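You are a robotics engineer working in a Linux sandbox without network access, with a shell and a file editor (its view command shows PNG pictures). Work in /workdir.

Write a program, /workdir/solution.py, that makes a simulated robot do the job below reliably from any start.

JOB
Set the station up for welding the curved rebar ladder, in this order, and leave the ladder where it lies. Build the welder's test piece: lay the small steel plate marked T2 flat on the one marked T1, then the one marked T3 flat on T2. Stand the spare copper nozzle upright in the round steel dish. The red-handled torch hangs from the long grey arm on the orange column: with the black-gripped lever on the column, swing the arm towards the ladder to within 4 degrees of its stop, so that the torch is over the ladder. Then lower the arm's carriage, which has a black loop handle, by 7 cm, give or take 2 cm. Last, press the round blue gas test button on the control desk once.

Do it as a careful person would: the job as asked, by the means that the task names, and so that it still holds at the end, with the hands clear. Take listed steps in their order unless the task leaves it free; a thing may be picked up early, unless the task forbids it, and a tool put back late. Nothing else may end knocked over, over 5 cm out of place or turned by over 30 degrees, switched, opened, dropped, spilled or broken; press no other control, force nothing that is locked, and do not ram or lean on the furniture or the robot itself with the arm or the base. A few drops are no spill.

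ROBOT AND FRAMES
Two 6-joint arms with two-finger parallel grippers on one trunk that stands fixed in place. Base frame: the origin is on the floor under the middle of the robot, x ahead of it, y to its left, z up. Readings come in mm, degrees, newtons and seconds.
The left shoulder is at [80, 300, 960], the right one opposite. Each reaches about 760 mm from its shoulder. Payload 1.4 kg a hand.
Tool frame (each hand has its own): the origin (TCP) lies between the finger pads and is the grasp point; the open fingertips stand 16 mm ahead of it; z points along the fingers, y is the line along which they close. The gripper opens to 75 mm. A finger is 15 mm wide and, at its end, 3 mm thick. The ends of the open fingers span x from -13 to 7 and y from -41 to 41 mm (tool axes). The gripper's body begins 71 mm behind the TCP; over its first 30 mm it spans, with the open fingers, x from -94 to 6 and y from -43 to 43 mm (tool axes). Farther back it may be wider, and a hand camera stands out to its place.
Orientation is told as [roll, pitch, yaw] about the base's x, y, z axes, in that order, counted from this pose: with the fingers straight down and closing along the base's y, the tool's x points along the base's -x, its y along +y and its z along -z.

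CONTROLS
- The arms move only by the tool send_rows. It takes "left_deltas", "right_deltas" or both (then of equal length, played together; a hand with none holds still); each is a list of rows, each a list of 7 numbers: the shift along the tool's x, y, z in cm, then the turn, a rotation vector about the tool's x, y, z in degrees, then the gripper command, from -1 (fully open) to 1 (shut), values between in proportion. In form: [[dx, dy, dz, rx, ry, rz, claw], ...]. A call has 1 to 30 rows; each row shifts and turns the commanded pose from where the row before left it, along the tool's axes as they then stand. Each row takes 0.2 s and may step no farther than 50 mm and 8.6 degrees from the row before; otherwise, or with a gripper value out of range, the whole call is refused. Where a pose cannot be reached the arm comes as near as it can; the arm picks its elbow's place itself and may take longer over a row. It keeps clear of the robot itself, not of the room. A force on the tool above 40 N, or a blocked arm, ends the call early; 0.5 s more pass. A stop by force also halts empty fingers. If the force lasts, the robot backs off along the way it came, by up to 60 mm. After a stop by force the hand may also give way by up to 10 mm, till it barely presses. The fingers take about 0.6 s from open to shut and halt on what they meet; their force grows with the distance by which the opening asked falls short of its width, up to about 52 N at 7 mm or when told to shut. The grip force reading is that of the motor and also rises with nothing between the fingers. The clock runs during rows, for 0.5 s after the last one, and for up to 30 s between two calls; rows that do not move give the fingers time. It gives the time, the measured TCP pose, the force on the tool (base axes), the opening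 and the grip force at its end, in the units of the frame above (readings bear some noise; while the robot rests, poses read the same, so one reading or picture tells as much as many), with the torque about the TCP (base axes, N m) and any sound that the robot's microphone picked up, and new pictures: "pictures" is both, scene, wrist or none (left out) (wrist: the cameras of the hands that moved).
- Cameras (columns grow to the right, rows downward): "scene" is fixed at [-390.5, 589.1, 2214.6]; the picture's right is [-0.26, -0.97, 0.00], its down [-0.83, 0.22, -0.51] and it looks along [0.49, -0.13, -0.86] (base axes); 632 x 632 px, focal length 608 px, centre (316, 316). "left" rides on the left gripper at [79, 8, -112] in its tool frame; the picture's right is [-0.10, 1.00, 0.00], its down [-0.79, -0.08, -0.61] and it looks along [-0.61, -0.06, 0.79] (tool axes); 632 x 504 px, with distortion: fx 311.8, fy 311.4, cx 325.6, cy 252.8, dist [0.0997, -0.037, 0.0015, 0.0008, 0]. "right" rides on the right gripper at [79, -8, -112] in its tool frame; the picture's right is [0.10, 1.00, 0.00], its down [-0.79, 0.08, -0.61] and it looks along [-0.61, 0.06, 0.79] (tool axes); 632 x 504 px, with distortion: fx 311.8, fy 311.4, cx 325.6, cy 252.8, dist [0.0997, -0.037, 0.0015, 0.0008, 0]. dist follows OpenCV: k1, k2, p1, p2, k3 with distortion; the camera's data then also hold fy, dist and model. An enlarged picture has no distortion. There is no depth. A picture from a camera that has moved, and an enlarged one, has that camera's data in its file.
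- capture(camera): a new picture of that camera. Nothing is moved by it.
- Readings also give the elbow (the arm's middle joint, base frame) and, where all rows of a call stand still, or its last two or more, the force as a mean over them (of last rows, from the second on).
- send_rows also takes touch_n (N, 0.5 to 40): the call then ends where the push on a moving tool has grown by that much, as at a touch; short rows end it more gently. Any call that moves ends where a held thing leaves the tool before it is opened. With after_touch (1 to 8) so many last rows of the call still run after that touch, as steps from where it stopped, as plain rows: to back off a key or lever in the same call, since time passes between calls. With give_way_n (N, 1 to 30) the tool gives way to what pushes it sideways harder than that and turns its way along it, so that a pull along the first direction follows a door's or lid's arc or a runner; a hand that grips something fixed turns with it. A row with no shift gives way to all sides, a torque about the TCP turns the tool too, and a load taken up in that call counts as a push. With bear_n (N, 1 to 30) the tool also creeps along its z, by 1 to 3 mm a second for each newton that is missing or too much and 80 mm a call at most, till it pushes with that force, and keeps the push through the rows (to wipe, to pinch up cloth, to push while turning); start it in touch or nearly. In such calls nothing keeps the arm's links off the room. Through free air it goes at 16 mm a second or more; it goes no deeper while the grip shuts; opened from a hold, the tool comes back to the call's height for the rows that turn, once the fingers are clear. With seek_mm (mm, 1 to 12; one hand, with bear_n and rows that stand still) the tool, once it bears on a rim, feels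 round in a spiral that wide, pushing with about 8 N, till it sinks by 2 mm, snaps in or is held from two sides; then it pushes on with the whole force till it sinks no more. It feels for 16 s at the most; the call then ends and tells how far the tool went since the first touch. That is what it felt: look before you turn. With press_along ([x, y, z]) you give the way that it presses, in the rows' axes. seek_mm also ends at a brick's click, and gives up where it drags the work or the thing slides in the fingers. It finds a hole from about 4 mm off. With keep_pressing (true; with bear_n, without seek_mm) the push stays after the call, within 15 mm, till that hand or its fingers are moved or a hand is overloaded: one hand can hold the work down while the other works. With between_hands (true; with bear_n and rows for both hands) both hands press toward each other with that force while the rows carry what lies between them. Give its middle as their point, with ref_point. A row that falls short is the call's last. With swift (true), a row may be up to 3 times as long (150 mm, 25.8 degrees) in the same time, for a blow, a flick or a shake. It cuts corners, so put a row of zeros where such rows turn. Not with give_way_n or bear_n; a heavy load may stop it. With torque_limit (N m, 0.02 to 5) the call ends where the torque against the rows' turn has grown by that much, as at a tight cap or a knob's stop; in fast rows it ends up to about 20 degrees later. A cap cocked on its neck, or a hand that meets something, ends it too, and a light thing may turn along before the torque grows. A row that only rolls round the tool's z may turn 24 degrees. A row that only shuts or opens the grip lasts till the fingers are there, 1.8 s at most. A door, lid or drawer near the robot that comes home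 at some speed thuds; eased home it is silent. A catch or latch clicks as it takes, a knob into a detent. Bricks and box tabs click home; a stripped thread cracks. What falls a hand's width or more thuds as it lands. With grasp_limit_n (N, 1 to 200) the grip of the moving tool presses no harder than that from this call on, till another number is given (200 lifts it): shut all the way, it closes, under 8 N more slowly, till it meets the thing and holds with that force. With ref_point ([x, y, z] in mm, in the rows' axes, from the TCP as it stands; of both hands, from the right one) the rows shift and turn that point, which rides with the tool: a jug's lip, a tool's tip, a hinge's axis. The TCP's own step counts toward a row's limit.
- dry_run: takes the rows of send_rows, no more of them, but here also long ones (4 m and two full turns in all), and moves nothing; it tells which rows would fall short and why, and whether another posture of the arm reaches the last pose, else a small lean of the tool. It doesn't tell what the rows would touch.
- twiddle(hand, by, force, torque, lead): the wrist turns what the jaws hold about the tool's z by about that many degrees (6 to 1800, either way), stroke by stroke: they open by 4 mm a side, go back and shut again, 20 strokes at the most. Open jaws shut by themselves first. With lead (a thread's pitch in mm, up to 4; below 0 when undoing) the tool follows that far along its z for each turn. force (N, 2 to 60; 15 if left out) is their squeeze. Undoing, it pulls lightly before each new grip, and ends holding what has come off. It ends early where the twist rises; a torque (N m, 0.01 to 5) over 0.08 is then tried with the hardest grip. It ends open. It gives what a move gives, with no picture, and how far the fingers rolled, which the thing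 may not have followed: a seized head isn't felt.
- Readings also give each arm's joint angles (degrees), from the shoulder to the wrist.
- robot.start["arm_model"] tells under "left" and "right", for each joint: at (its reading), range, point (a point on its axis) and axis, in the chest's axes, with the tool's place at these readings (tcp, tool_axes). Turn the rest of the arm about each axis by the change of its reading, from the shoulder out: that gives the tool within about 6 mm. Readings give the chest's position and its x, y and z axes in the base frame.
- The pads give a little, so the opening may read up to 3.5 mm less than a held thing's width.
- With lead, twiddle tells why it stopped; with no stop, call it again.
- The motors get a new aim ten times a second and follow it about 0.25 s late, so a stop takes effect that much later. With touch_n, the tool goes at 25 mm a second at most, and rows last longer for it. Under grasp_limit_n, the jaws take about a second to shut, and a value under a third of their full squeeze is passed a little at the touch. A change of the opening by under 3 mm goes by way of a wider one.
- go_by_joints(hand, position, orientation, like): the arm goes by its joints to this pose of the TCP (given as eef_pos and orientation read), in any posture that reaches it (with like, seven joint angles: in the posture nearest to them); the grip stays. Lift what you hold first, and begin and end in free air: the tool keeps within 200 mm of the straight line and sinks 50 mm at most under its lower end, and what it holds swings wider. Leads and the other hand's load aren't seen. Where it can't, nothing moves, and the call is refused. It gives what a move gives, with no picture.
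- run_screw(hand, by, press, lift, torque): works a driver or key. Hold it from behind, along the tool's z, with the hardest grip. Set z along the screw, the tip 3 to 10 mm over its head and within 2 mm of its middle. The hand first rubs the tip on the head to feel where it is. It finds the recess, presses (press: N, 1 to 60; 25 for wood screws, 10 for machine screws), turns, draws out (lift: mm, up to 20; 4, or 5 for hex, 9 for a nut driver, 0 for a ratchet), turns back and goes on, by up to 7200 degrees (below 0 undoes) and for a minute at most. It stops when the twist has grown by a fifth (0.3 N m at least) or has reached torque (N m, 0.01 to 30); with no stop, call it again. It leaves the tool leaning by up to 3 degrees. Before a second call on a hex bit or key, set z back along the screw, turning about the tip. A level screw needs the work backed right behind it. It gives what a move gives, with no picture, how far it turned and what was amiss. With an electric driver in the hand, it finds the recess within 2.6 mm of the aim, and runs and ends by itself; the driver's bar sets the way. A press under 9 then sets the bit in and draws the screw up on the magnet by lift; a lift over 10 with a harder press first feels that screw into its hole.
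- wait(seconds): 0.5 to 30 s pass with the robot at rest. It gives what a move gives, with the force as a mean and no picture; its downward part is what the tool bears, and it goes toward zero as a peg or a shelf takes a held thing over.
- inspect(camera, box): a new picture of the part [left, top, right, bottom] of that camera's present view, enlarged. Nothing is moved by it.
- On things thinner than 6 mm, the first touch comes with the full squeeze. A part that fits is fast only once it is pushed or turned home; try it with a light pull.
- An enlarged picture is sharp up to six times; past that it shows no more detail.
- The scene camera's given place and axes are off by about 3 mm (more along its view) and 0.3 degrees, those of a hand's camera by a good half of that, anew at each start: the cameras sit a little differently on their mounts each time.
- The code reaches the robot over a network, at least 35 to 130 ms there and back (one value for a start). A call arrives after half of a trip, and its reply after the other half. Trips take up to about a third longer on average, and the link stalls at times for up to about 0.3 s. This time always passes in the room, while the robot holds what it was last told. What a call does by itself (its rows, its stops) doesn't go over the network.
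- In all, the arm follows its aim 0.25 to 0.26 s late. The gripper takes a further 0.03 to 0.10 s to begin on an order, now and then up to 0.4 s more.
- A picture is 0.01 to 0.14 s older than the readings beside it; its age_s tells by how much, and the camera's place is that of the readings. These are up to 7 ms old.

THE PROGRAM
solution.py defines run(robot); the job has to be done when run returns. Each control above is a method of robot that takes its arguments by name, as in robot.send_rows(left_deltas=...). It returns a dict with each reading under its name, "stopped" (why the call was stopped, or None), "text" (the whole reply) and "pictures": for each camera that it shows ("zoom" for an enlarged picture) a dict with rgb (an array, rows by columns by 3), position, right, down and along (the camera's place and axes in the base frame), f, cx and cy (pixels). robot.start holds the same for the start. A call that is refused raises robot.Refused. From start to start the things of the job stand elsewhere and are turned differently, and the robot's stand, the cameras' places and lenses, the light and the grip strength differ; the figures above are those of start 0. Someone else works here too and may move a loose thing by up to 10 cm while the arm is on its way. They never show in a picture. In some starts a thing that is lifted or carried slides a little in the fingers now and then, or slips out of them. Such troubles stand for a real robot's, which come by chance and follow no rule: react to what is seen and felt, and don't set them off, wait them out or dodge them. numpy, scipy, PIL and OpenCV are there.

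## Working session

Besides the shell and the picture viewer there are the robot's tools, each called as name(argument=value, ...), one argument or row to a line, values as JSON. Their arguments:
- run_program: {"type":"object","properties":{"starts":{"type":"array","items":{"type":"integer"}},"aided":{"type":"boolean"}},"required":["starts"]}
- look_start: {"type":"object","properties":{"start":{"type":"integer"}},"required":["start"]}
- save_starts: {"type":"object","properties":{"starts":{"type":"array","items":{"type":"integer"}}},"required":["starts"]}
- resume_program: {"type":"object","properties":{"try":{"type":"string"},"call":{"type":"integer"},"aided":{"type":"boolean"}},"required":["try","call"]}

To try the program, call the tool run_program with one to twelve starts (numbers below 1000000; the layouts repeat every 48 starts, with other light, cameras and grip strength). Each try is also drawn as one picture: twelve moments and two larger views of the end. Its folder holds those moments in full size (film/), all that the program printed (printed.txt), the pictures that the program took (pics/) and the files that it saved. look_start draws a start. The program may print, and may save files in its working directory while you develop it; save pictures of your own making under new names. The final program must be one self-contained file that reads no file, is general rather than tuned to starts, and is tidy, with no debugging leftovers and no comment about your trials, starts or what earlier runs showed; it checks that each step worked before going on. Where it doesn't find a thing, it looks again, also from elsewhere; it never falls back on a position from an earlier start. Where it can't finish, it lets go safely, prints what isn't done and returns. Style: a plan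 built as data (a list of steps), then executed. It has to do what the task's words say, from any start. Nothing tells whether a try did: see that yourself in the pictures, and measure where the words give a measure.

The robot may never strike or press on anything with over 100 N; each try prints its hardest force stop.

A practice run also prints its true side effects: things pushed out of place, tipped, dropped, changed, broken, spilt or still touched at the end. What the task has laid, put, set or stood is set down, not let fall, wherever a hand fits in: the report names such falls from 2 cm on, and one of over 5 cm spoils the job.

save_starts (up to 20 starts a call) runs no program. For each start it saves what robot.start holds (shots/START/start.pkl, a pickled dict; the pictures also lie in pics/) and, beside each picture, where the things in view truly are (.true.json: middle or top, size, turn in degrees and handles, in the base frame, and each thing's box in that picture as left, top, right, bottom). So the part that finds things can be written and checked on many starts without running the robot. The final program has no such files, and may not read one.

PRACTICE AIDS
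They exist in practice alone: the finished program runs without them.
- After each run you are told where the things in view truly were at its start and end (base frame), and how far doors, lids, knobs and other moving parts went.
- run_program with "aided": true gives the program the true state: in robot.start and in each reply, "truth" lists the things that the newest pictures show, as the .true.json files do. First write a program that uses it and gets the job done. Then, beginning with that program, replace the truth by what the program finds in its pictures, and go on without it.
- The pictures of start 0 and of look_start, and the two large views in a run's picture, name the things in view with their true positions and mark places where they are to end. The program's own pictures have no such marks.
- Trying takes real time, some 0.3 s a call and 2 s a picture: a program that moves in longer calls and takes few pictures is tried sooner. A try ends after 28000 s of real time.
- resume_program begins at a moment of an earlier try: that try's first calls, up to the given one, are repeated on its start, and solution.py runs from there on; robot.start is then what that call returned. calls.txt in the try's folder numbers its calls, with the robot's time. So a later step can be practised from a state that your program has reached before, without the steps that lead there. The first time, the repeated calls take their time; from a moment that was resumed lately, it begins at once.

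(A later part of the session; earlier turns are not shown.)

```bash
cd /workdir && ls && wc -l src/* && cat src/a_base.py src/b_station.py
```

```text
__pycache__
build.sh
cal.py
cal2.py
core.py
dev.py
dev_head.py
dev_trace.py
devlog.py
e1.py
e2.py
e3.py
e4.py
kin.py
mk.sh
mont.py
pics
reach.py
runs
shots
solution.py
src
start0
t1.py
t10.py
t11.py
t12.py
t13.py
t14.py
t15.py
t16.py
t17.py
t18.py
t2.py
t3.py
t4.py
t5.py
t6.py
t7.py
t8.py
t9.py
tab.py
v
views006.pkl
  177 src/a_base.py
   69 src/b_station.py
  236 src/c_arm.py
  313 src/d_vision.py
  125 src/e_room.py
  166 src/f_cell.py
  106 src/g_planning.py
  109 src/h_handling.py
   64 src/i_controls.py
 1365 total
"""Set the rebar welding station up: test piece, nozzle, torch arm and gas test.

Lengths are in mm, angles in degrees, and poses are 4x4 matrices in the base frame.
"""
import itertools
from collections import namedtuple

import cv2
import numpy as np
from scipy import ndimage
from scipy.optimize import least_squares, minimize
from scipy.spatial.transform import Rotation


class Trouble(Exception):
    """A step cannot go on the way it was begun."""


# ---------------------------------------------------------------- geometry

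def shift(x=0.0, y=0.0, z=0.0):
    """Translation; array arguments give a stack of poses."""
    xyz = np.stack(np.broadcast_arrays(x, y, z), -1)
    pose = np.tile(np.eye(4), xyz.shape[:-1] + (1, 1))
    pose[..., :3, 3] = xyz
    return pose


def turn(axis, angle):
    """Rotation about 'x', 'y' or 'z'; an array of angles gives a stack of poses."""
    i, j = {'x': (1, 2), 'y': (2, 0), 'z': (0, 1)}[axis]
    angle = np.radians(angle)
    pose = np.tile(np.eye(4), np.shape(angle) + (1, 1))
    pose[..., i, i] = pose[..., j, j] = np.cos(angle)
    pose[..., j, i], pose[..., i, j] = np.sin(angle), -np.sin(angle)
    return pose


def flat(x, y, z, yaw=0.0):
    return shift(x, y, z) @ turn('z', yaw)


def from_vector(vector):
    """Pose from a shift and a rotation vector."""
    pose = shift(*vector[:3])
    pose[:3, :3] = Rotation.from_rotvec(vector[3:], degrees=True).as_matrix()
    return pose


def to_vector(pose):
    return np.r_[pose[:3, 3], Rotation.from_matrix(pose[:3, :3]).as_rotvec(degrees=True)]


def inverse(pose):
    return np.linalg.inv(pose)


def apply(pose, points):
    """Points (n, 3) carried by a pose or by each of a stack of poses."""
    return np.asarray(points, float) @ np.swapaxes(pose[..., :3, :3], -1, -2) + pose[..., None, :3, 3]


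def place_of(pose):
    return pose[..., :3, 3]


def yaw_of(pose):
    return np.degrees(np.arctan2(pose[..., 1, 0], pose[..., 0, 0]))


def wrap(angle, period=360.0):
    return (angle + period / 2) % period - period / 2


def length(vector):
    return np.linalg.norm(vector, axis=-1)


def apart(a, b):
    """Distance between two poses as seen from above."""
    return length(a[..., :2, 3] - b[..., :2, 3])


def line(start, end, count):
    return np.linspace(np.array(start, float), np.array(end, float), count)


def grid(*axes):
    """Every combination of the axes' values, one array for each axis."""
    return [values.ravel() for values in np.meshgrid(*axes, indexing='ij')]


# ---------------------------------------------------------------- pictures

class View:
    """A picture with its camera; `valid` masks the pixels that show the room."""

    def __init__(self, picture, pose=None):
        self.rgb = picture['rgb']
        self.focal = np.array([picture['f'], picture.get('fy', picture['f'])])
        self.centre = np.array([picture['cx'], picture['cy']])
        self.dist = picture.get('dist', np.zeros(5))
        self.valid = np.ones(self.rgb.shape[:2], np.uint8)
        self.pose = self.stated_pose(picture) if pose is None else pose

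    @staticmethod
    def stated_pose(picture):
        pose = shift(*picture['position'])
        axes = np.column_stack([picture['right'], picture['down'], picture['along']])
        pose[:3, :3] = Rotation.from_matrix(axes).as_matrix()
        return pose

    @property
    def eye(self):
        return place_of(self.pose)

    def project(self, points, pose=None):
        """Pixel (column, row) of each point; what is far out of view lands outside the picture."""
        pose = self.pose if pose is None else pose
        local = (np.asarray(points, float) - place_of(pose)) @ pose[:3, :3]
        depth = np.maximum(local[..., 2], 1e-3)
        x, y = np.clip(local[..., 0] / depth, -1.3, 1.3), np.clip(local[..., 1] / depth, -1.3, 1.3)
        k1, k2, p1, p2, k3 = self.dist
        r = x * x + y * y
        gain = 1 + r * (k1 + r * (k2 + r * k3))
        bent = np.stack([x * gain + 2 * p1 * x * y + p2 * (r + 2 * x * x),
                         y * gain + 2 * p2 * x * y + p1 * (r + 2 * y * y)], -1)
        return np.where(local[..., 2:] > 1, bent * self.focal + self.centre - 0.5, -1e3)

    def sample(self, image, points):
        """The image's values at the points (zero outside it)."""
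        pixels = self.project(points).astype(np.float32)
        rows = pixels.reshape(-1, pixels.shape[-2], 2)
        values = np.concatenate([cv2.remap(image, rows[i:i + 30000], None, cv2.INTER_LINEAR)
                                 for i in range(0, len(rows), 30000)])
        return values.reshape(pixels.shape[:-1] + image.shape[2:])

    def sees(self, points):
        return self.sample(self.valid.astype(np.float32), points) > 0.99

    def grain(self, point):
        """How many mm a pixel spans at the point."""
        return length(point - self.eye) / self.focal[0]


def blur(image, sigma):
    return cv2.GaussianBlur(image.astype(np.float32), (0, 0), sigma)


def ramp(value, low, high):
    return np.clip((value - low) / (high - low), 0, 1)


def balanced(view):
    """The picture scaled so that its light grey surfaces come out as (1, 1, 1)."""
    rgb = view.rgb.astype(np.float32) + 1
    pixels = rgb[view.valid > 0]
    greys = pixels[pixels.min(1) > 0.7 * pixels.max(1)]
    greys = greys if len(greys) > 100 else pixels
    return rgb / np.median(greys[greys.sum(1) >= np.median(greys.sum(1))], 0)


def colour_maps(view):
    """How well each pixel matches each of the colours found on the station, from 0 to 1."""
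    rgb = balanced(view)
    hue, saturation, value = cv2.split(cv2.cvtColor(rgb, cv2.COLOR_RGB2HSV))
    vivid = ramp(saturation, 0.25, 0.45) * ramp(value, 0.15, 0.3)
    slopes = [cv2.Sobel(blur(np.log(rgb), 0.7), -1, dx, 1 - dx) / 8 for dx in (0, 1)]

    def near(centre, width):
        return vivid * ramp(-abs(wrap(hue - centre)), -width - 6, -width)

    maps = dict(orange=near(15, 9) * ramp(saturation, 0.5, 0.65), green=near(130, 28), blue=near(220, 14),
                red=near(356, 8), yellow=near(50, 10), copper=near(24, 12), black=ramp(-value, -0.45, -0.3),
                pale=ramp(value, 0.7, 0.9) * (1 - vivid),
                edge=ramp(np.sqrt(sum(s * s for s in slopes).sum(2)), 0.015, 0.08))
    return {name: (image * view.valid).astype(np.float32) for name, image in maps.items()}


# ---------------------------------------------------------------- the station
# Its frame: origin on the floor under the column, x across the table away from its front edge.

TABLE_Z, DESK_Z, BUTTON_Z = 900.0, 920.0, 935.0
TABLE_FRONT, TABLE_LEFT, TABLE_RIGHT, WORK_DEPTH = 28.0, -289.0, -1440.0, 540.0
TABLE_OUTLINE = np.array([(TABLE_FRONT, TABLE_LEFT), (362, TABLE_LEFT), (620, -260), (620, -1700), (420, -1700),
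                          (312, TABLE_RIGHT), (TABLE_FRONT, TABLE_RIGHT)], np.float32)
GAS_BUTTON = (-254, -234, BUTTON_Z)

# What the station looks like: colour, weight and the points that show it.
LANDMARKS = [
    ('green', 6, [(-162, -234, 932)]),
    ('blue', 5, [(-254, -234, 932), (-254, -144, 938)]),
    ('red', 3, [(-530, -144, 938), (-620, -228, 962)]),
    ('yellow', 1, [(-620 + 22 * c, -228 + 22 * s, DESK_Z) for c, s in ((1, 0), (0, 1), (-1, 0), (0, -1))]),
    ('black', 2, [(-162, -144, 932), (-346, -144, 932), (-438, -144, 932), (-438, -234, 930)]),
    ('pale', 0.4, [(x, y, DESK_Z) for x in (-208, -300, -392, -484, -570) for y in (-200, -250)]),
    ('orange', 0.5, np.r_[line((0, 0, 650), (0, 0, 950), 5), line((-320, -82, 1020), (-650, -82, 1020), 5),
                          line((330, -90, 1030), (520, -140, 1030), 5)]),
    ('black', 0.5, line((590, -1260, TABLE_Z), (610, -1390, TABLE_Z), 4)),
    ('edge', 0.3, np.r_[line((TABLE_FRONT, -330, TABLE_Z), (TABLE_FRONT, -1400, TABLE_Z), 24),
                        line((70, TABLE_LEFT, TABLE_Z), (330, TABLE_LEFT, TABLE_Z), 6),
                        line((70, TABLE_RIGHT, TABLE_Z), (290, TABLE_RIGHT, TABLE_Z), 6),
                        line((-140, -284, DESK_Z), (-650, -284, DESK_Z), 10),
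                        line((-114, -90, DESK_Z), (-114, -270, DESK_Z), 5)]),
]


def find_station(views):
    """The station's pose that best explains the views, or None if none stands out."""
    cell, span = 10, 240
    maps = [colour_maps(view) for view in views]
    x, y = np.meshgrid(*[np.arange(-span, span) * cell] * 2, indexing='ij')
    marks, layers = [], {}
    for colour, weight, points in LANDMARKS:
        for point in points:
            key = colour, round(point[2] / 10) * 10
            if key not in layers:
                plane = np.dstack([x, y, np.full(x.shape, key[1])])
                layers[key] = np.max([view.sample(cv2.dilate(blur(m[colour], 0.8), np.ones((3, 3))), plane)
                                      for view, m in zip(views, maps)], 0)
            marks.append((weight, point, layers[key]))
    reach, found = 130, []
    for yaw in np.arange(-180, 180, 1.5):
        total = np.zeros((2 * reach, 2 * reach), np.float32)
        for weight, point, layer in marks:
            i, j = np.round(apply(turn('z', yaw), [point])[0, :2] / cell).astype(int) + span - reach
            part = layer[max(i, 0):i + 2 * reach, max(j, 0):j + 2 * reach]
            total[max(-i, 0):, max(-j, 0):][:part.shape[0], :part.shape[1]] += weight * part
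        i, j = np.unravel_index(total.argmax(), total.shape)
        found.append((total[i, j], (i - reach) * cell, (j - reach) * cell, yaw))
    score, *best = max(found)
    rival = max(f[0] for f in found if abs(wrap(f[3] - best[2])) > 20)
    if score < rival + 4:
        return None

    for sigma in (2.5, 1.2):
        soft = [{colour: blur(image, sigma) for colour, image in m.items()} for m in maps]

        def misfit(p):
            pose = flat(p[0], p[1], 0, p[2])
            return -sum(weight * view.sample(m[colour], apply(pose, points)).sum()
                        for view, m in zip(views, soft) for colour, weight, points in LANDMARKS)

        simplex = np.r_[[best], best + np.diag([6, 6, 0.6])]
        best = minimize(misfit, best, method='Nelder-Mead', options=dict(initial_simplex=simplex, xatol=0.02)).x
    return flat(best[0], best[1], 0, best[2])
```

```bash
cd /workdir && cat src/c_arm.py
```

```text
# ---------------------------------------------------------------- the arms

UPPER_ARM, FOREARM, STRAIGHT_ELBOW, WRIST, HAND, CRANK = 264.0, 252.24, 13.76, 73.9, 166.6, 44.0
JOINT_LOW = np.array([-148, -88, STRAIGHT_ELBOW + 4, -88, 2, -118.0])
JOINT_HIGH = np.array([173, 118, 175, 88, 178, 118.0])
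FRICTION = np.array([0.12, 0.42, 0.32, 0.25, 0.25, 0.22])
FULL_OPENING = 75.0
FINGERTIP = shift(7, 0, 16)
FOLDED = np.array([(0, 85, 70, 90, 0), (-35, 105, 75, 90, 0), (-25, 60, 80, 90, 0)], float)

# What the readings leave out, as standard deviations: six joint offsets, three sags
# and the arm's base pose. Play in the joints changes with every move.
DOUBT = np.r_[0.8, 1.5, 2, 3, 2.5, 2, 1.2, 1.2, 0.8, 15, 15, 10, 0.4, 0.4, 0.4]
PLAY = np.r_[0.07, 0.07, 0.1, 0.12, 0.12, 0.12, 0, 0, 0, 0.4, 0.4, 0.4, 0, 0, 0]


def finger_points(side, opening):
    """Points on the outline of one finger, in the tool frame."""
    levels = [(16, -5, 3), (7, -13, 4), (-4, -22, 6), (-18, -34, 10), (-34, -52, 17), (-50, -94, 25)]
    return np.array([(x, side * (opening / 2 + y), z) for z, back, thickness in levels
                     for x in (7, (7 + back) / 2, back) for y in (0, thickness)])


def finger_outline(opening):
    """The fingers' edges as the hand's camera sees them."""
    corners = np.array([(7, 11.4, -25), (7, 5.9, -10), (7, 4, 3), (7, 0.9, 16), (7, 0, 16), (-3, 0, 16), (-33, 0, -24)])
    paths = [((corners + (0, opening / 2, 0)) * (1, side, 1))[::side] for side in (-1, 1)]
    return [sample for path in paths for a, b in zip(path, path[1:]) for sample in stretch(a, b, True)]


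def hand_spheres(opening):
    """Spheres (x, y, z, radius) that outline the hand, in the tool frame."""
    fingers = [(*point, 0) for side in (-1, 1) for point in finger_points(side, opening)]
    rail = max(opening / 2 + 17, 36)
    rails = [(x, y, -64, 10) for x in (-2, -44, -86) for y in (-rail, 0, rail)]
    camera = [(x, y, z, 5) for x, z in ((84, -108), (94, -122), (66, -140)) for y in (-26, 26)] + [(72, 0, -122, 18)]
    return np.array(fingers + rails + [(-44, 0, -100, 38), (-44, 0, -135, 33), (40, 0, -116, 9)] + camera)


class Arm:
    """One arm: its kinematics, an estimate of where it truly is, and its moves."""

    def __init__(self, robot, side):
        self.robot, self.side, self.sign = robot, side, 1 if side == 'left' else -1
        chest = robot.start['chest position']
        self.base = shift(chest[0] + 60, chest[1] + 300 * self.sign, chest[2])
        self.error, self.doubt = np.zeros(len(DOUBT)), np.diag(DOUBT ** 2)
        self.calibrated = self.camera_aligned = False
        self.grip = -1.0
        self.note(robot.start)
        self.mount = inverse(self.read_pose) @ View.stated_pose(robot.start['pictures'][side])
        self.heard = ''
        self.restart()

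    def note(self, reply):
        def reading(name):
            return np.array(reply[f'{self.side}_{name}'], float)

        roll, pitch, yaw = reading('orientation')
        self.read_pose = flat(*reading('eef_pos'), yaw) @ turn('y', pitch) @ turn('x', roll) @ turn('y', 180)
        self.joints = np.delete(reading('joint angles'), 2)
        self.opening, self.force = float(reading('grip_width')), reading('contact_force')

    def links(self, q):
        """Frames of the shoulder, elbow, wrist, hand and TCP for joint angles (..., 6)."""
        shoulder = self.base @ turn('z', -self.sign * q[..., 0]) @ shift(20) @ turn('y', q[..., 1])
        elbow = shoulder @ shift(z=UPPER_ARM) @ turn('y', q[..., 2] - STRAIGHT_ELBOW)
        wrist = elbow @ shift(z=FOREARM) @ turn('y', q[..., 3] + STRAIGHT_ELBOW)
        hand = wrist @ shift(z=WRIST) @ turn('x', self.sign * (90 - q[..., 4]))
        return shoulder, elbow, wrist, hand, hand @ turn('z', -self.sign * q[..., 5]) @ shift(CRANK, 0, HAND)

    def solve(self, pose):
        """Joint angles of the ideal arm for TCP poses; NaN where they are too far away."""
        hand = inverse(self.base) @ pose @ shift(-CRANK, 0, -HAND)
        azimuth = np.degrees(np.arctan2(hand[..., 1, 3], hand[..., 0, 3]))
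        hand = shift(-20) @ turn('z', -azimuth) @ hand
        pitch = np.degrees(np.arctan2(hand[..., 0, 2], hand[..., 2, 2])) % 360
        sideways = np.degrees(np.arcsin(np.clip(-hand[..., 1, 2], -1, 1)))
        roll = yaw_of(turn('x', -sideways) @ turn('y', -pitch) @ hand)
        x = hand[..., 0, 3] - WRIST * np.sin(np.radians(pitch))
        z = hand[..., 2, 3] - WRIST * np.cos(np.radians(pitch))
        cosine = (x * x + z * z - UPPER_ARM ** 2 - FOREARM ** 2) / (2 * UPPER_ARM * FOREARM)
        bend = np.arccos(np.where(abs(cosine) <= 1, cosine, np.nan))
        lean = np.degrees(np.arctan2(x, z) - np.arctan2(FOREARM * np.sin(bend), UPPER_ARM + FOREARM * np.cos(bend)))
        elbow = np.degrees(bend) + STRAIGHT_ELBOW
        return np.stack([-self.sign * azimuth, lean, elbow, pitch - lean - elbow,
                         90 - self.sign * sideways, -self.sign * roll], -1)

    @staticmethod
    def offsets(q, error):
        """True minus read joint angles: constant offsets and the sag under the links' weight."""
        upper, fore, hand = np.moveaxis(np.sin(np.radians(np.cumsum(q[..., 1:4], -1))), -1, 0)
        none = np.zeros_like(upper)
        levers = np.stack([none, 0.55 * upper + 0.35 * fore + 0.1 * hand, 0.7 * fore + 0.3 * hand, hand, none, none], -1)
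        return error[:6] + levers * np.r_[0, error[6:9], 0, 0]

    def drift(self, error):
        """How the true base lies against the stated one."""
        return self.base @ from_vector(error[9:]) @ inverse(self.base)

    def true_links(self, q, error=None):
        error = self.error if error is None else error
        drift = self.drift(error)
        return [drift @ link for link in self.links(q + self.offsets(q, error))]

    def true_pose(self, error=None):
        return self.true_links(self.joints, error)[-1] @ inverse(self.links(self.joints)[-1]) @ self.read_pose

    def camera_pose(self, error=None):
        return self.true_pose(error) @ self.mount

    def joints_for(self, pose):
        """Readings at which the TCP truly has these poses."""
        true = self.solve(inverse(self.drift(self.error)) @ pose)
        return true - self.offsets(true - self.offsets(true, self.error), self.error)

    def slack(self, q):
        """Degrees left to the nearest joint limit or to the stretched elbow; negative out of reach."""
        true_bend = (q + self.offsets(q, self.error))[..., 2] - JOINT_LOW[2]
        return np.nan_to_num(np.minimum(np.minimum(q - JOINT_LOW, JOINT_HIGH - q).min(-1), true_bend), nan=-90)

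    def spheres(self, q, opening, load=np.zeros((0, 3))):
        """Centres (..., n, 3) and radii (n) of spheres that outline the arm, its hand and its load."""
        shoulder, elbow, wrist, hand, tool = self.true_links(q)
        parts = [(tool, np.r_[hand_spheres(opening), np.c_[load, np.zeros(len(load))]]),
                 (hand, np.array([(0, 0, 0, 36), (45, 0, 0, 38)])),
                 (wrist, np.array([(0, 0, 0, 46)])), (elbow, line((0, 0, 0, 50), (0, 0, 200, 40), 5)),
                 (shoulder, line((0, 0, 150, 42), (0, 0, 210, 42), 2))]
        return (np.concatenate([apply(frame, balls[:, :3]) for frame, balls in parts], -2),
                np.concatenate([balls[:, 3] for _, balls in parts]))

    def learn(self, misfit, doubt):
        """The error estimate and its covariance after one picture; misfit(camera pose) is in pixels."""
        weight = np.linalg.cholesky(np.linalg.inv(doubt)).T

        def residuals(error):
            off = misfit(self.camera_pose(error))
            return np.r_[off / (1 + off * off) ** 0.25, weight @ (error - self.error)]

        fit = least_squares(residuals, self.error, x_scale=DOUBT, max_nfev=25)
        return fit.x, np.linalg.inv(fit.jac.T @ fit.jac)

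    def view(self):
        """A new picture from the hand's camera, with the hand itself masked out."""
        reply = self.robot.capture(camera=self.side)
        self.note(reply)
        view = View(reply['pictures'][self.side], self.mount)
        if not self.camera_aligned and self.opening > 60:
            fit = fit_outline(view, log_grey(view), lambda *_: finger_outline(self.opening), np.eye(4), (0, 1, 2), (5, 2, 1))
            if fit.support > 0.75:
                self.mount, self.camera_aligned = inverse(fit.pose) @ self.mount, True
        view.pose, view.valid = self.camera_pose(), self.free_pixels(view, self.opening)
        return view

    def free_pixels(self, view, opening, load=()):
        """Mask of the camera's pixels that neither the hand nor its load (points, tool frame) covers."""
        mask = np.ones(view.rgb.shape[:2], np.uint8)
        body = np.column_stack(grid(np.linspace(-94, 6, 5), np.linspace(-66, 66, 7), (-54, -75)))
        for points in (finger_points(-1, opening), finger_points(1, opening), body, load):
            if len(points):
                cv2.fillConvexPoly(mask, cv2.convexHull(view.project(points, self.mount).astype(np.int32)), 0)
        mask[:, :2] = 0
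        return cv2.erode(mask, np.ones((13, 13)))

    def send(self, aims, pace, rest=0):
        """Drive through joint aims at `pace` mm a row, leading each joint by its friction."""
        rows = []
        for aim in aims:
            start = self.led_aim()
            self.lead = np.clip(self.lead + 3 * (aim - self.aim), -FRICTION, FRICTION)
            self.aim = aim
            for count in itertools.count(1):
                poses = np.r_[[self.command], self.links(line(start, self.led_aim(), count + 1)[1:])[-1]]
                steps = np.array([to_vector(step) for step in inverse(poses[:-1]) @ poses[1:]])
                if length(steps[:, :3]).max() <= pace and length(steps[:, 3:]).max() <= min(8, pace / 3 + 2):
                    break
            rows += np.c_[steps[:, :3] / 10, steps[:, 3:], np.full(count, self.grip)].tolist()
            self.command = poses[-1]
        rows += [[0, 0, 0, 0, 0, 0, self.grip]] * rest
        self.heard = ''
        for first in range(0, len(rows), 30):
            reply = self.robot.send_rows(**{f'{self.side}_deltas': rows[first:first + 30]})
            self.note(reply)
            self.heard += str(reply.get('heard', ''))
            if reply['stopped']:
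                self.restart()
                raise Trouble(f'the {self.side} arm was stopped: {reply["stopped"]}')

    def led_aim(self):
        return np.clip(self.aim + self.trim + self.lead, JOINT_LOW + 0.3, JOINT_HIGH - 0.3)

    def restart(self):
        """Take the present reading for the commanded pose."""
        self.aim, self.trim, self.lead, self.command = self.joints, np.zeros(6), np.zeros(6), self.read_pose

    def aimed_pose(self):
        return self.true_links(self.aim)[-1]

    def set_opening(self, opening):
        self.grip = float(np.clip(1 - 2 * opening / FULL_OPENING, -1, 1))
        self.send([], 0, rest=2)

    def glide(self, *poses, pace=12):
        """Move the TCP along straight lines through true poses."""
        way = [pose for ends in zip((self.aimed_pose(),) + poses, poses) for pose in between(*ends, pace)]
        aims = self.joints_for(np.array(way))
        if self.slack(aims).min() < -4:
            raise Trouble(f'the {self.side} hand cannot reach along its way')
        self.send(aims, pace * 1.3 + 8)

    def settle(self, within=1.0):
        """Trim the aim, in free air, until the TCP truly rests where it is aimed."""
        for _ in range(6):
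            off = to_vector(inverse(self.aimed_pose()) @ self.true_pose())
            if length(off[:3]) < within and length(off[3:]) < within:
                break
            miss = self.aim - self.joints
            self.trim = np.clip(self.trim + miss, -2.5, 2.5)
            self.lead = np.clip(self.lead + 6 * miss, -FRICTION, FRICTION)
            self.send([self.aim], 25)


def between(start, end, pace):
    """Poses along the straight way from start (left out) to end."""
    swing = to_vector(inverse(start) @ end)[3:]
    way = place_of(end) - place_of(start)
    count = int(max(length(way) / pace, length(swing) / (pace / 4 + 0.5))) + 1
    return [shift(*way * part) @ start @ from_vector(np.r_[0, 0, 0, swing * part])
            for part in np.arange(1, count + 1) / count]


def tool_pose(yaw, lean, roll=0.0):
    """Fingers down, leaning `lean` towards `yaw`, with the fingertips' lower corner at the origin."""
    return turn('z', yaw) @ turn('y', 180 - lean) @ turn('z', roll) @ inverse(FINGERTIP)
```

```bash
cd /workdir && cat src/d_vision.py src/e_room.py
```

```text
# ---------------------------------------------------------------- the table's top as a reference

class TableMap:
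    """The marks on the table as the scene camera sees them; a hand's picture is located by them."""

    def __init__(self, station, views):
        x, y = np.meshgrid(np.arange(TABLE_FRONT, 620), np.arange(TABLE_RIGHT, TABLE_LEFT), indexing='ij')
        self.points = apply(station, np.dstack([x, y, np.full(x.shape, TABLE_Z)]))
        layers = [self.marks(view, self.points) for view in views]
        count = sum(bare.astype(np.float32) for _, bare in layers)
        self.image = sum(marks for marks, _ in layers) / np.maximum(count, 1)
        plain = np.any([self.plain(view) for view in views], 0)
        self.room = ndimage.distance_transform_edt(plain)

    def plain(self, view):
        """Where the view shows nothing lying on the table."""
        grey = np.exp(view.sample(log_grey(view), self.points)).clip(0, 255).astype(np.uint8)
        odd = (abs(np.log(grey + 1.0) - np.log(cv2.medianBlur(grey, 61) + 1.0)) > 0.2).astype(np.uint8)
        parts, _ = ndimage.label(cv2.dilate(odd, np.ones((7, 7))))
        return view.sees(self.points) & (grey > 70) & ((parts == 0) | (np.bincount(parts.ravel())[parts] < 900))

    def bare_around(self, x, y):
        """How far the table is bare around these places of the station's frame."""
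        return self.room[(x - TABLE_FRONT).astype(int), (y - TABLE_RIGHT).astype(int)]

    @staticmethod
    def marks(view, points):
        """Fine contrast of the table at the points, and where its bare top is seen."""
        seen = view.sees(points)
        grey = view.sample(blur(view.rgb[..., 1:].mean(2), 0.6), points)
        level = np.percentile(grey[seen], 60) if seen.any() else 255
        bare = cv2.erode((seen & (grey > 0.55 * level)).astype(np.uint8), np.ones((7, 7))).astype(np.float32)
        fine, coarse = (blur(np.log(grey + 5) * bare, s) / (blur(bare, s) + 1e-6) for s in (1.2, 7))
        return np.clip(fine - coarse, -0.05, 0.05) * bare, bare > 0

    def match(self, view, search):
        """Pairs of table points and pixels that show the same marks and agree with each other."""
        half, pad = 22, 22 + search
        marks, bare = self.marks(view, self.points)
        image = np.pad(self.image, pad)
        cells, moves = [], []
        for i, j in zip(*grid(np.arange(half, bare.shape[0] - half, 16), np.arange(half, bare.shape[1] - half, 16))):
            patch = np.s_[i - half:i + half, j - half:j + half]
            sight = view.eye - self.points[i, j]
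            if length(sight) > 560 or sight[2] < 0.3 * length(sight) or bare[patch].mean() < 0.85:
                continue
            fit = cv2.matchTemplate(image[i:i + 2 * pad, j:j + 2 * pad], marks[patch], cv2.TM_CCOEFF_NORMED)
            a, b = np.unravel_index(fit.argmax(), fit.shape)
            if fit[a, b] > 0.45 and 0 < a < 2 * search and 0 < b < 2 * search:
                cells.append((i, j))
                moves.append((a + vertex(*fit[a - 1:a + 2, b]) - search, b + vertex(*fit[a, b - 1:b + 2]) - search))
        if len(cells) < 10:
            return None
        cells, moves = np.array(cells), np.array(moves)
        _, agree = cv2.findHomography(np.float32(cells), np.float32(cells + moves), cv2.RANSAC, 1 + search / 40)
        agree = np.zeros(len(cells), bool) if agree is None else agree.ravel() > 0
        if agree.sum() < (10 if search < 30 else 16):
            return None
        seen = self.points[tuple(cells[agree].T)]
        steps = np.array([self.points[1, 0], self.points[0, 1]]) - self.points[0, 0]
        return seen + moves[agree] @ steps, view.project(seen)

    def locate(self, arm, view):
        """Improve the arm's calibration and the view's pose; False if the marks are not recognised."""
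        doubt = arm.doubt + np.diag(PLAY ** 2)
        for searches in ([(12, 4)] if arm.calibrated else []) + [(75, 10, 4)]:
            for search in searches:
                pairs = self.match(view, search)
                if pairs is None:
                    break
                learnt = arm.learn(lambda pose: (view.project(pairs[0], pose) - pairs[1]).ravel(), doubt)
                view.pose = arm.camera_pose(learnt[0])
            if pairs is not None and np.median(length(view.project(pairs[0]) - pairs[1])) < 1.2:
                (arm.error, arm.doubt), arm.calibrated = learnt, True
                return True
            view.pose = arm.camera_pose()
        return False


def vertex(before, top, after):
    """Where between three samples their parabola peaks."""
    return np.clip(0.5 * (before - after) / np.minimum(before - 2 * top + after, -1e-9), -0.5, 0.5)


# ---------------------------------------------------------------- fitting outlines

Fit = namedtuple('Fit', 'pose support shown')
ON_TABLE, AT_ANY_HEIGHT, IN_SPACE = (0, 1, 5), (0, 1, 2, 5), (0, 1, 2, 3, 4, 5)


def stretch(start, end, dark_left):
    """Samples (point, tangent, flag) along an edge; the flag tells that its left is the darker side."""
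    start, end = np.array(start, float), np.array(end, float)
    count = max(int(length(end - start) / 3), 1)
    return [np.r_[start + (end - start) * (k + 0.5) / count, (end - start) / length(end - start), dark_left]
            for k in range(count)]


def fit_outline(view, image, outline, pose, free, spans):
    """Move a thing until its outline(pose, view) lies on the image's edges, searching `spans` mm."""
    for span in spans:
        samples = np.array(outline(pose, view))
        points = apply(pose, samples[:, :3])
        shown = view.sees(points)
        if shown.sum() < 10:
            return Fit(pose, 0.0, 0.0)
        samples, pixels = samples[shown], view.project(points[shown])
        along = view.project(apply(pose, samples[:, :3] + samples[:, 3:6])) - pixels
        right = np.c_[-along[:, 1], along[:, 0]] / (length(along)[:, None] + 1e-9)
        reach = max(span / view.grain(place_of(pose)), 2.5)
        steps = np.arange(-round(2 * reach) - 2, round(2 * reach) + 3) / 2
        across = (pixels[:, None] + steps[:, None] * right[:, None]).astype(np.float32)
        profile = cv2.remap(image, across, None, cv2.INTER_LINEAR, borderMode=cv2.BORDER_REPLICATE)
        slope = np.gradient(profile, axis=1) * 2
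        slope = np.where(samples[:, 6:] > 0, slope, abs(slope))
        best = (np.tanh(slope / 0.3) * (1 - 0.5 * (steps / steps[-1]) ** 2))[:, 1:-1].argmax(1) + 1
        around = [slope[np.arange(len(best)), best + k] for k in (-1, 0, 1)]
        target, strength = steps[best] + vertex(*around) / 2, ramp(around[1], 0.006, 0.03)

        def moved(change):
            vector = np.zeros(6)
            vector[list(free)] = change
            return pose @ from_vector(vector)

        def misses(change):
            return ((view.project(apply(moved(change), samples[:, :3])) - pixels) * right).sum(1) - target

        change = least_squares(lambda c: np.r_[misses(c) * strength, c * 0.1 * min(reach / span, 1)],
                               np.zeros(len(free)), loss='cauchy', f_scale=max(reach / 4, 0.7), max_nfev=15).x
        support = np.mean(strength * (abs(misses(change)) < max(1.2, 0.4 * reach)))
        pose = moved(change)
    return Fit(pose, support, shown.mean())


def log_grey(view):
    return blur(np.log(view.rgb.mean(2) + 12), 0.8)


def patch_of_table(centre, reach, z, cell):
    """A square grid of points at height z."""
    steps = np.arange(-reach, reach + cell, cell)
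    x, y = np.meshgrid(centre[0] + steps, centre[1] + steps, indexing='ij')
    return np.dstack([x, y, np.full(x.shape, z)])


def search_outline(view, samples, centre, reach, z, yaws, count):
    """The best `count` poses, within reach of the centre, for a level outline at height z."""
    cell, border = 2.0, int(length(samples[:, :2]).max() / 2) + 2
    points = patch_of_table(centre, reach + border * cell, z, cell)
    steep = view.eye[2] - z > 0.27 * length(view.eye - points)
    seen = cv2.erode((view.sees(points) & steep).astype(np.uint8), np.ones((3, 3))) > 0
    image = blur(view.sample(blur(log_grey(view), max(0.8 / view.grain(np.r_[centre[:2], z]), 0.3)), points), 0.6)
    down, right = np.gradient(image)
    size = len(points) - 2 * border
    best, best_yaw = np.zeros((size, size), np.float32), np.zeros((size, size))
    layers = {}
    for yaw in yaws:
        turned = turn('z', yaw)
        total = np.zeros((size, size), np.float32)
        for point, tangent in zip(apply(turned, samples[:, :3]), apply(turned, samples[:, 3:6])):
            heading = round(np.degrees(np.arctan2(tangent[1], tangent[0])) / 6) % 30
            if heading not in layers:
                c, s = np.cos(np.radians(6 * heading)), np.sin(np.radians(6 * heading))
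                contrast = np.maximum(abs(s * down - c * right) - abs(c * down + s * right), 0)
                layers[heading] = np.where(seen, np.tanh(contrast / 0.05), 0.3).astype(np.float32)
            i, j = np.round(point[:2] / cell).astype(int) + border
            total += layers[heading][i:i + size, j:j + size]
        best_yaw[total > best] = yaw
        best = np.maximum(best, total)
    peaks = np.argwhere((best == ndimage.maximum_filter(best, 9)) & (best > 0.38 * len(samples)))
    peaks = sorted(peaks, key=lambda p: -best[tuple(p)])[:count]
    return [flat(*points[i + border, j + border], best_yaw[i, j]) for i, j in peaks]


# ---------------------------------------------------------------- the plates
# A plate's frame lies in the middle of its underside, x along its length.

PLATE = np.array([70.0, 45.0, 10.0])
PLATE_CORNERS = np.array([(x * PLATE[0] / 2, y * PLATE[1] / 2, z) for z in (0, PLATE[2])
                          for x, y in ((-1, -1), (1, -1), (1, 1), (-1, 1))])
LETTER_T = [[(-29.7, 13), (-20.3, 13)], [(-25, 13), (-25, 1.4)]]
DIGITS = {
    'T1': [[(-16.5, 11), (-13, 13), (-13, 1.4)], [(-16.5, 1.4), (-9.4, 1.4)]],
    'T2': [[(-16.5, 10.6), (-15.3, 12.6), (-13, 13.1), (-10.8, 12.4), (-10, 10.3), (-11, 8), (-15.5, 3.8),
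            (-16.7, 1.4), (-9.6, 1.4)]],
    'T3': [[(-16.5, 10.8), (-15, 12.7), (-13, 13.1), (-10.8, 12.4), (-10.1, 10.5), (-11.2, 8.2), (-14, 7.5),
            (-11, 6.8), (-9.8, 4.5), (-10.8, 2), (-13.2, 1.2), (-15.6, 2), (-16.8, 3.8)]],
}
Sighting = namedtuple('Sighting', 'fit mark')


def plate_outline(pose, view):
    eye = apply(inverse(pose), [view.eye])[0]
    samples = []
    for a, b in ((0, 1), (1, 2), (2, 3), (3, 0)):
        low, high = PLATE_CORNERS[[a, b]], PLATE_CORNERS[[a + 4, b + 4]]
        facing = np.cross(low[1] - low[0], [0, 0, 1]) @ (eye - low[0]) / length(low[1] - low[0]) / length(eye)
        if facing > 0.3 * view.grain(place_of(pose)):
            samples += stretch(*low, True) + stretch(*high[::-1], True)
        else:
            samples += stretch(*high, False)
    return samples


def top_outline(pose=None, view=None):
    return [sample for k in range(4) for sample in stretch(PLATE_CORNERS[4 + k], PLATE_CORNERS[4 + (k + 1) % 4], False)]


def read_mark(view, pose):
    """The mark on the plate at this pose, or None where it cannot be read."""
    x, y = np.meshgrid(np.arange(-34, -4, 0.5), np.arange(-3.5, 18, 0.5))
    sigma = np.hypot(0.8, 1.6 * view.grain(place_of(pose)))

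    def drawn(strokes):
        image = np.zeros((4 * x.shape[0], 4 * x.shape[1]), np.float32)
        cv2.polylines(image, [np.int32((np.array(s) - (-34.25, -3.75)) * 8) for s in strokes], False, 1, 20)
        return blur(cv2.resize(image, x.shape[::-1], interpolation=cv2.INTER_AREA), sigma)[4:-4, 4:-4]

    readings = []
    for end in (0, 180):
        points = apply(pose @ turn('z', end), np.dstack([x, y, np.full(x.shape, PLATE[2])]))
        if view.sees(points).mean() > 0.9:
            image = view.sample(np.log(view.rgb[..., :2].mean(2, dtype=np.float32) + 12), points)
            image = image - blur(cv2.morphologyEx(image, cv2.MORPH_OPEN, np.ones((13, 13))), 2)
            readings += [(cv2.matchTemplate(image, drawn(LETTER_T + digit), cv2.TM_CCOEFF_NORMED).max(), mark)
                         for mark, digit in DIGITS.items()]
    readings.sort(reverse=True)
    return readings[0][1] if readings and readings[0][0] > max(0.75, readings[1][0] + 0.04) else None


def find_plates(view, centre, reach, z=TABLE_Z):
    """The plates seen lying at height z within reach of the centre."""
    top = np.array(top_outline()) - (0, 0, PLATE[2], 0, 0, 0, 0)
    image, found = log_grey(view), []
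    for pose in search_outline(view, top[::2], centre, reach, z + PLATE[2], np.arange(0, 180, 4), 8):
        pose = pose @ shift(z=-PLATE[2])
        fit = fit_outline(view, image, outline_for('T1', pose), pose, ON_TABLE, (5, 3, 1.5))
        if fit.support > 0.5 and fit.shown > 0.55:
            mark = read_mark(view, fit.pose)
            if mark or fit.support > 0.8:
                found.append(Sighting(fit, mark))
    found.sort(key=lambda seen: -seen.fit.support - bool(seen.mark))
    return [seen for k, seen in enumerate(found) if all(apart(seen.fit.pose, f.fit.pose) > 35 for f in found[:k])]


# ---------------------------------------------------------------- the nozzle and the dish
# Their frames lie in the middle of their feet.

def ring(radius, z, count=16):
    return place_of(turn('z', np.arange(count) * 360 / count) @ shift(radius, 0, z))


NOZZLE_RADIUS, NOZZLE_HEIGHT = 13.0, 73.0
NOZZLE = np.r_[ring(NOZZLE_RADIUS, 0), ring(NOZZLE_RADIUS, 47), ring(10.5, NOZZLE_HEIGHT)]
NOZZLE_MIDDLE = shift(z=NOZZLE_HEIGHT / 2)
DISH_RADIUS, DISH_HEIGHT, DISH_FLOOR, DISH_FLOOR_RADIUS = 74.5, 42.0, 14.0, 60.0


def nozzle_outline(pose, view):
    hull = cv2.convexHull(view.project(apply(pose, NOZZLE)).astype(np.float32), returnPoints=False).ravel()
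    return [sample for a, b in zip(hull, np.roll(hull, -1)) for sample in stretch(NOZZLE[a], NOZZLE[b], False)]


def dish_outline(pose=None, view=None):
    rim = ring(DISH_RADIUS, DISH_HEIGHT, 80)
    return [sample for a, b in zip(rim, np.roll(rim, -1, 0)) for sample in stretch(a, b, False)]


def copper_match(view, copper, poses):
    """For nozzle poses close to each other: how much more copper shows inside the outline than around it."""
    middle = place_of(NOZZLE_MIDDLE)
    spokes = np.array(nozzle_outline(poses[len(poses) // 2], view))[:, :3] - middle
    inside, around = (view.sample(copper, apply(poses, middle + spokes * scale)).mean(-1)
                      for scale in ((0.65, 0.65, 0.85), (1.5, 1.5, 1.15)))
    return inside - around


def find_nozzle(view, centre, reach, z=TABLE_Z, lying=False):
    """The nozzle standing or lying on a floor at height z within reach of the centre, or None."""
    copper, image = colour_maps(view)['copper'], log_grey(view)
    height = z + (NOZZLE_RADIUS if lying else NOZZLE_HEIGHT / 2)
    attitudes = turn('z', np.arange(0, 360, 15)) @ turn('y', 90) if lying else [np.eye(4)]
    points = patch_of_table(centre, reach, height, 3)
    blobs = blur(view.sample(copper, points), 2.5)
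    peaks = np.argwhere((blobs == ndimage.maximum_filter(blobs, 17)) & (blobs > 0.3))
    found = []
    for peak in sorted(peaks, key=lambda p: -blobs[tuple(p)])[:10]:
        places = shift(*patch_of_table(points[tuple(peak)], 36, height, 3).reshape(-1, 3).T)
        poses = [places @ attitude @ inverse(NOZZLE_MIDDLE) for attitude in attitudes]
        scores = np.array([copper_match(view, copper, some) for some in poses])
        for k in np.argsort(-scores.max(1))[:4]:
            if scores[k].max() > 0.45:
                fit = fit_outline(view, image, nozzle_outline, poses[k][scores[k].argmax()],
                                  (1, 2, 3) if lying else (0, 1), (4, 2, 1.2))
                found.append((fit.support + copper_match(view, copper, fit.pose[None])[0], fit))
    score, fit = max(found, key=lambda pair: pair[0], default=(0, None))
    return fit if score > 1.15 and fit.shown > 0.6 else None


def find_dish(view, centre, reach):
    """The dish within reach of the centre, or None."""
    image, rim = log_grey(view), np.array(dish_outline()) - (0, 0, DISH_HEIGHT, 0, 0, 0, 0)
    fits = [fit_outline(view, image, dish_outline, pose @ shift(z=-DISH_HEIGHT), (0, 1), (5, 2.5))
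            for pose in search_outline(view, rim, centre, reach, TABLE_Z + DISH_HEIGHT, [0], 3)]
    return max((fit for fit in fits if fit.support > 0.6 and fit.shown > 0.5),
               key=lambda fit: fit.support, default=None)


def outline_for(name, pose):
    """The outline by which a resting thing is fitted; a stacked plate shows only its top for sure."""
    return {'nozzle': nozzle_outline, 'dish': dish_outline}.get(name, top_outline if pose[2, 3] > TABLE_Z + 5 else plate_outline)


# ---------------------------------------------------------------- what is in the way

Solid = namedtuple('Solid', 'name frame half rounding')
Boom = namedtuple('Boom', 'swing handle_z')
BOOM_AT_STOP, SWING_RANGE, HANDLE_RANGE = -17.0, (0.0, 32.0), (1158.0, 1268.0)
LEVER_Z, LEVER_GRIP, LEVER_RADIUS = 1036.0, (188.0, 284.0), 13.5
HANDLE_OUT, HANDLE_HALF, HANDLE_RADIUS = 191.0, 64.0, 9.0


def block(name, frame, low, high, rounding=0.0):
    """A box between two corners of a frame; rounded fully, it is a rod or a ball."""
    low, high = np.array(low, float), np.array(high, float)
    return Solid(name, inverse(frame @ shift(*(low + high) / 2)), (high - low) / 2 - rounding, rounding)


def gap(solid, points):
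    beyond = abs(apply(solid.frame, points)) - solid.half
    return length(np.maximum(beyond, 0)) + np.minimum(beyond.max(-1), 0) - solid.rounding


def fixed_solids(station):
    robot, box = np.eye(4), station @ flat(249, -142, 0, -21.6)
    return [block('robot', robot, (-80, -437, 0), (177, 437, 862)),
            block('robot', robot, (-85, -35, 800), (-15, 35, 1700), 35),
            block('robot', robot, (15, 255, 800), (105, 345, 985), 45),
            block('robot', robot, (15, -345, 800), (105, -255, 985), 45),
            block('table', station, (TABLE_FRONT, TABLE_RIGHT, 0), (2000, TABLE_LEFT, TABLE_Z)),
            block('table', station, (312, -2000, 0), (2000, -250, TABLE_Z)),
            block('brush', station, (305, -640, TABLE_Z), (420, -360, 942)),
            block('jig', station, (435, -830, TABLE_Z), (620, -725, 960)),
            block('ladder', station, (585, -1800, TABLE_Z), (2000, -250, 945)),
            block('pinch box', box, (-5, -15, 0), (380, 105, 1100)),
            block('hose', station, (150, -200, 0), (270, -60, 1070), 20),
            block('column', station, (-62, -62, 0), (62, 62, 1600), 55),
            block('desk', station, (-674, -284, 0), (-110, -72, DESK_Z)),
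            block('knobs', station, (-560, -172, DESK_Z), (-135, -116, 958)),
            block('panel', station, (-674, -105, DESK_Z), (-288, -60, 1065)),
            block('stop', station, (-650, -258, DESK_Z), (-590, -198, 980))]


def boom_frame(station, swing, z=0.0):
    """The frame that turns with the torch arm: x along it, the lever and the handle towards -y."""
    return station @ flat(0, 0, z, BOOM_AT_STOP + swing)


def boom_solids(station, swing, handle_z):
    hub, carriage = boom_frame(station, swing, LEVER_Z), boom_frame(station, swing, handle_z)
    return [block('lever', hub, (-14, -LEVER_GRIP[1], -14), (14, 0, 14), 14),
            block('handle', carriage, (-73, -HANDLE_OUT - 9, -9), (73, -130, 9), 9),
            block('boom', carriage, (-330, -139, -46), (1400, -50, 42)),
            block('feeder', carriage, (-340, -162, 66), (0, 0, 260))]


# ---------------------------------------------------------------- finding a way

class Surroundings:
    """The solids around one arm, and ways between them."""

    def __init__(self, arm, solids, load=()):
        self.arm, self.solids, self.load = arm, solids, np.reshape(load, (-1, 3))

    def clearance(self, q, opening=None, touching=()):
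        """Distance from the arm and its load to the nearest solid; the fingers may meet those named."""
        if len(q) > 1000:
            return np.concatenate([self.clearance(q[i:i + 1000], opening, touching) for i in range(0, len(q), 1000)])
        centres, radii = self.arm.spheres(np.nan_to_num(q), self.arm.opening if opening is None else opening, self.load)
        low, high = centres.reshape(-1, 3).min(0), centres.reshape(-1, 3).max(0)
        nearest = np.full(q.shape[:-1], 100.0)
        for solid in self.solids:
            if gap(solid, [(low + high) / 2])[0] < length(high - low) / 2 + 150:
                part = radii > 0 if solid.name in touching else radii >= 0
                nearest = np.minimum(nearest, (gap(solid, centres[..., part, :]) - radii[part]).min(-1))
        return np.where(self.arm.slack(q) >= 0, nearest, -100)

    def leg(self, start, end):
        """Joint angles along one leg: by the joints, or in a straight line when carrying."""
        if len(self.load):
            return self.arm.joints_for(np.array(between(*self.arm.true_links(np.array([start, end]))[-1], 15)))
        return line(start, end, int(abs(end - start).max() / 2.5) + 2)[1:]

    def stations(self, q):
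        """Postures near q, higher up or closer in, that a way may pass through."""
        pose = self.arm.true_links(q)[-1]
        inward = place_of(self.arm.base) - place_of(pose)
        inward = inward[:2] / length(inward[:2])
        ups, ins = grid((0, 30, 65) if len(self.load) else (0, 70, 150), (0, 70, 160))
        near = self.arm.joints_for(shift(inward[0] * ins, inward[1] * ins, ups)[1:] @ pose)
        return near if len(self.load) else np.r_[near, [np.r_[q[0], posture] for posture in FOLDED]]

    def route(self, goal, room):
        """Joint aims to the goal that keep `room` mm clear where they can."""
        start = np.clip(self.arm.aim, JOINT_LOW + 0.01, JOINT_HIGH - 0.01)
        least = min(room / 2, self.clearance(np.array([start, goal])).min() - 1)

        def cost(a, b):
            way = self.leg(a, b)
            clear = self.clearance(way)
            if clear.min() < least:
                return np.inf
            places = place_of(self.arm.true_links(np.r_[[a], way])[-1])
            height = np.maximum(places[1:, 2] - places[0, 2].clip(max=TABLE_Z + 50), 0) if len(self.load) else 0
            steps = length(np.diff(places, axis=0)) + 2 * abs(b - a).max() / len(way)
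            return 30 + (steps * (1 + height / 25 + 8 * np.maximum(1 - clear / room, 0))).sum()

        if self.clearance(self.leg(start, goal)).min() >= min(room, least + 1):
            return self.leg(start, goal)
        nodes = np.r_[self.stations(start), self.stations(goal)]
        nodes = np.r_[[start, goal], nodes[self.clearance(nodes) > least]]
        total, before, done = np.r_[0, np.full(len(nodes) - 1, np.inf)], {}, np.zeros(len(nodes), bool)
        while not done[1]:
            here = np.where(done, np.inf, total).argmin()
            if done[here] or np.isinf(total[here]):
                raise Trouble(f'there is no clear way for the {self.arm.side} arm')
            done[here] = True
            for there in np.flatnonzero(~done & (total > total[here] + 30) & (total[1] > total[here] + 30)):
                through = total[here] + cost(nodes[here], nodes[there])
                if through < total[there]:
                    total[there], before[there] = through, here
        legs, here = [], 1
        while here:
            legs.insert(0, self.leg(nodes[before[here]], nodes[here]))
            here = before[here]
        return np.concatenate(legs)
```

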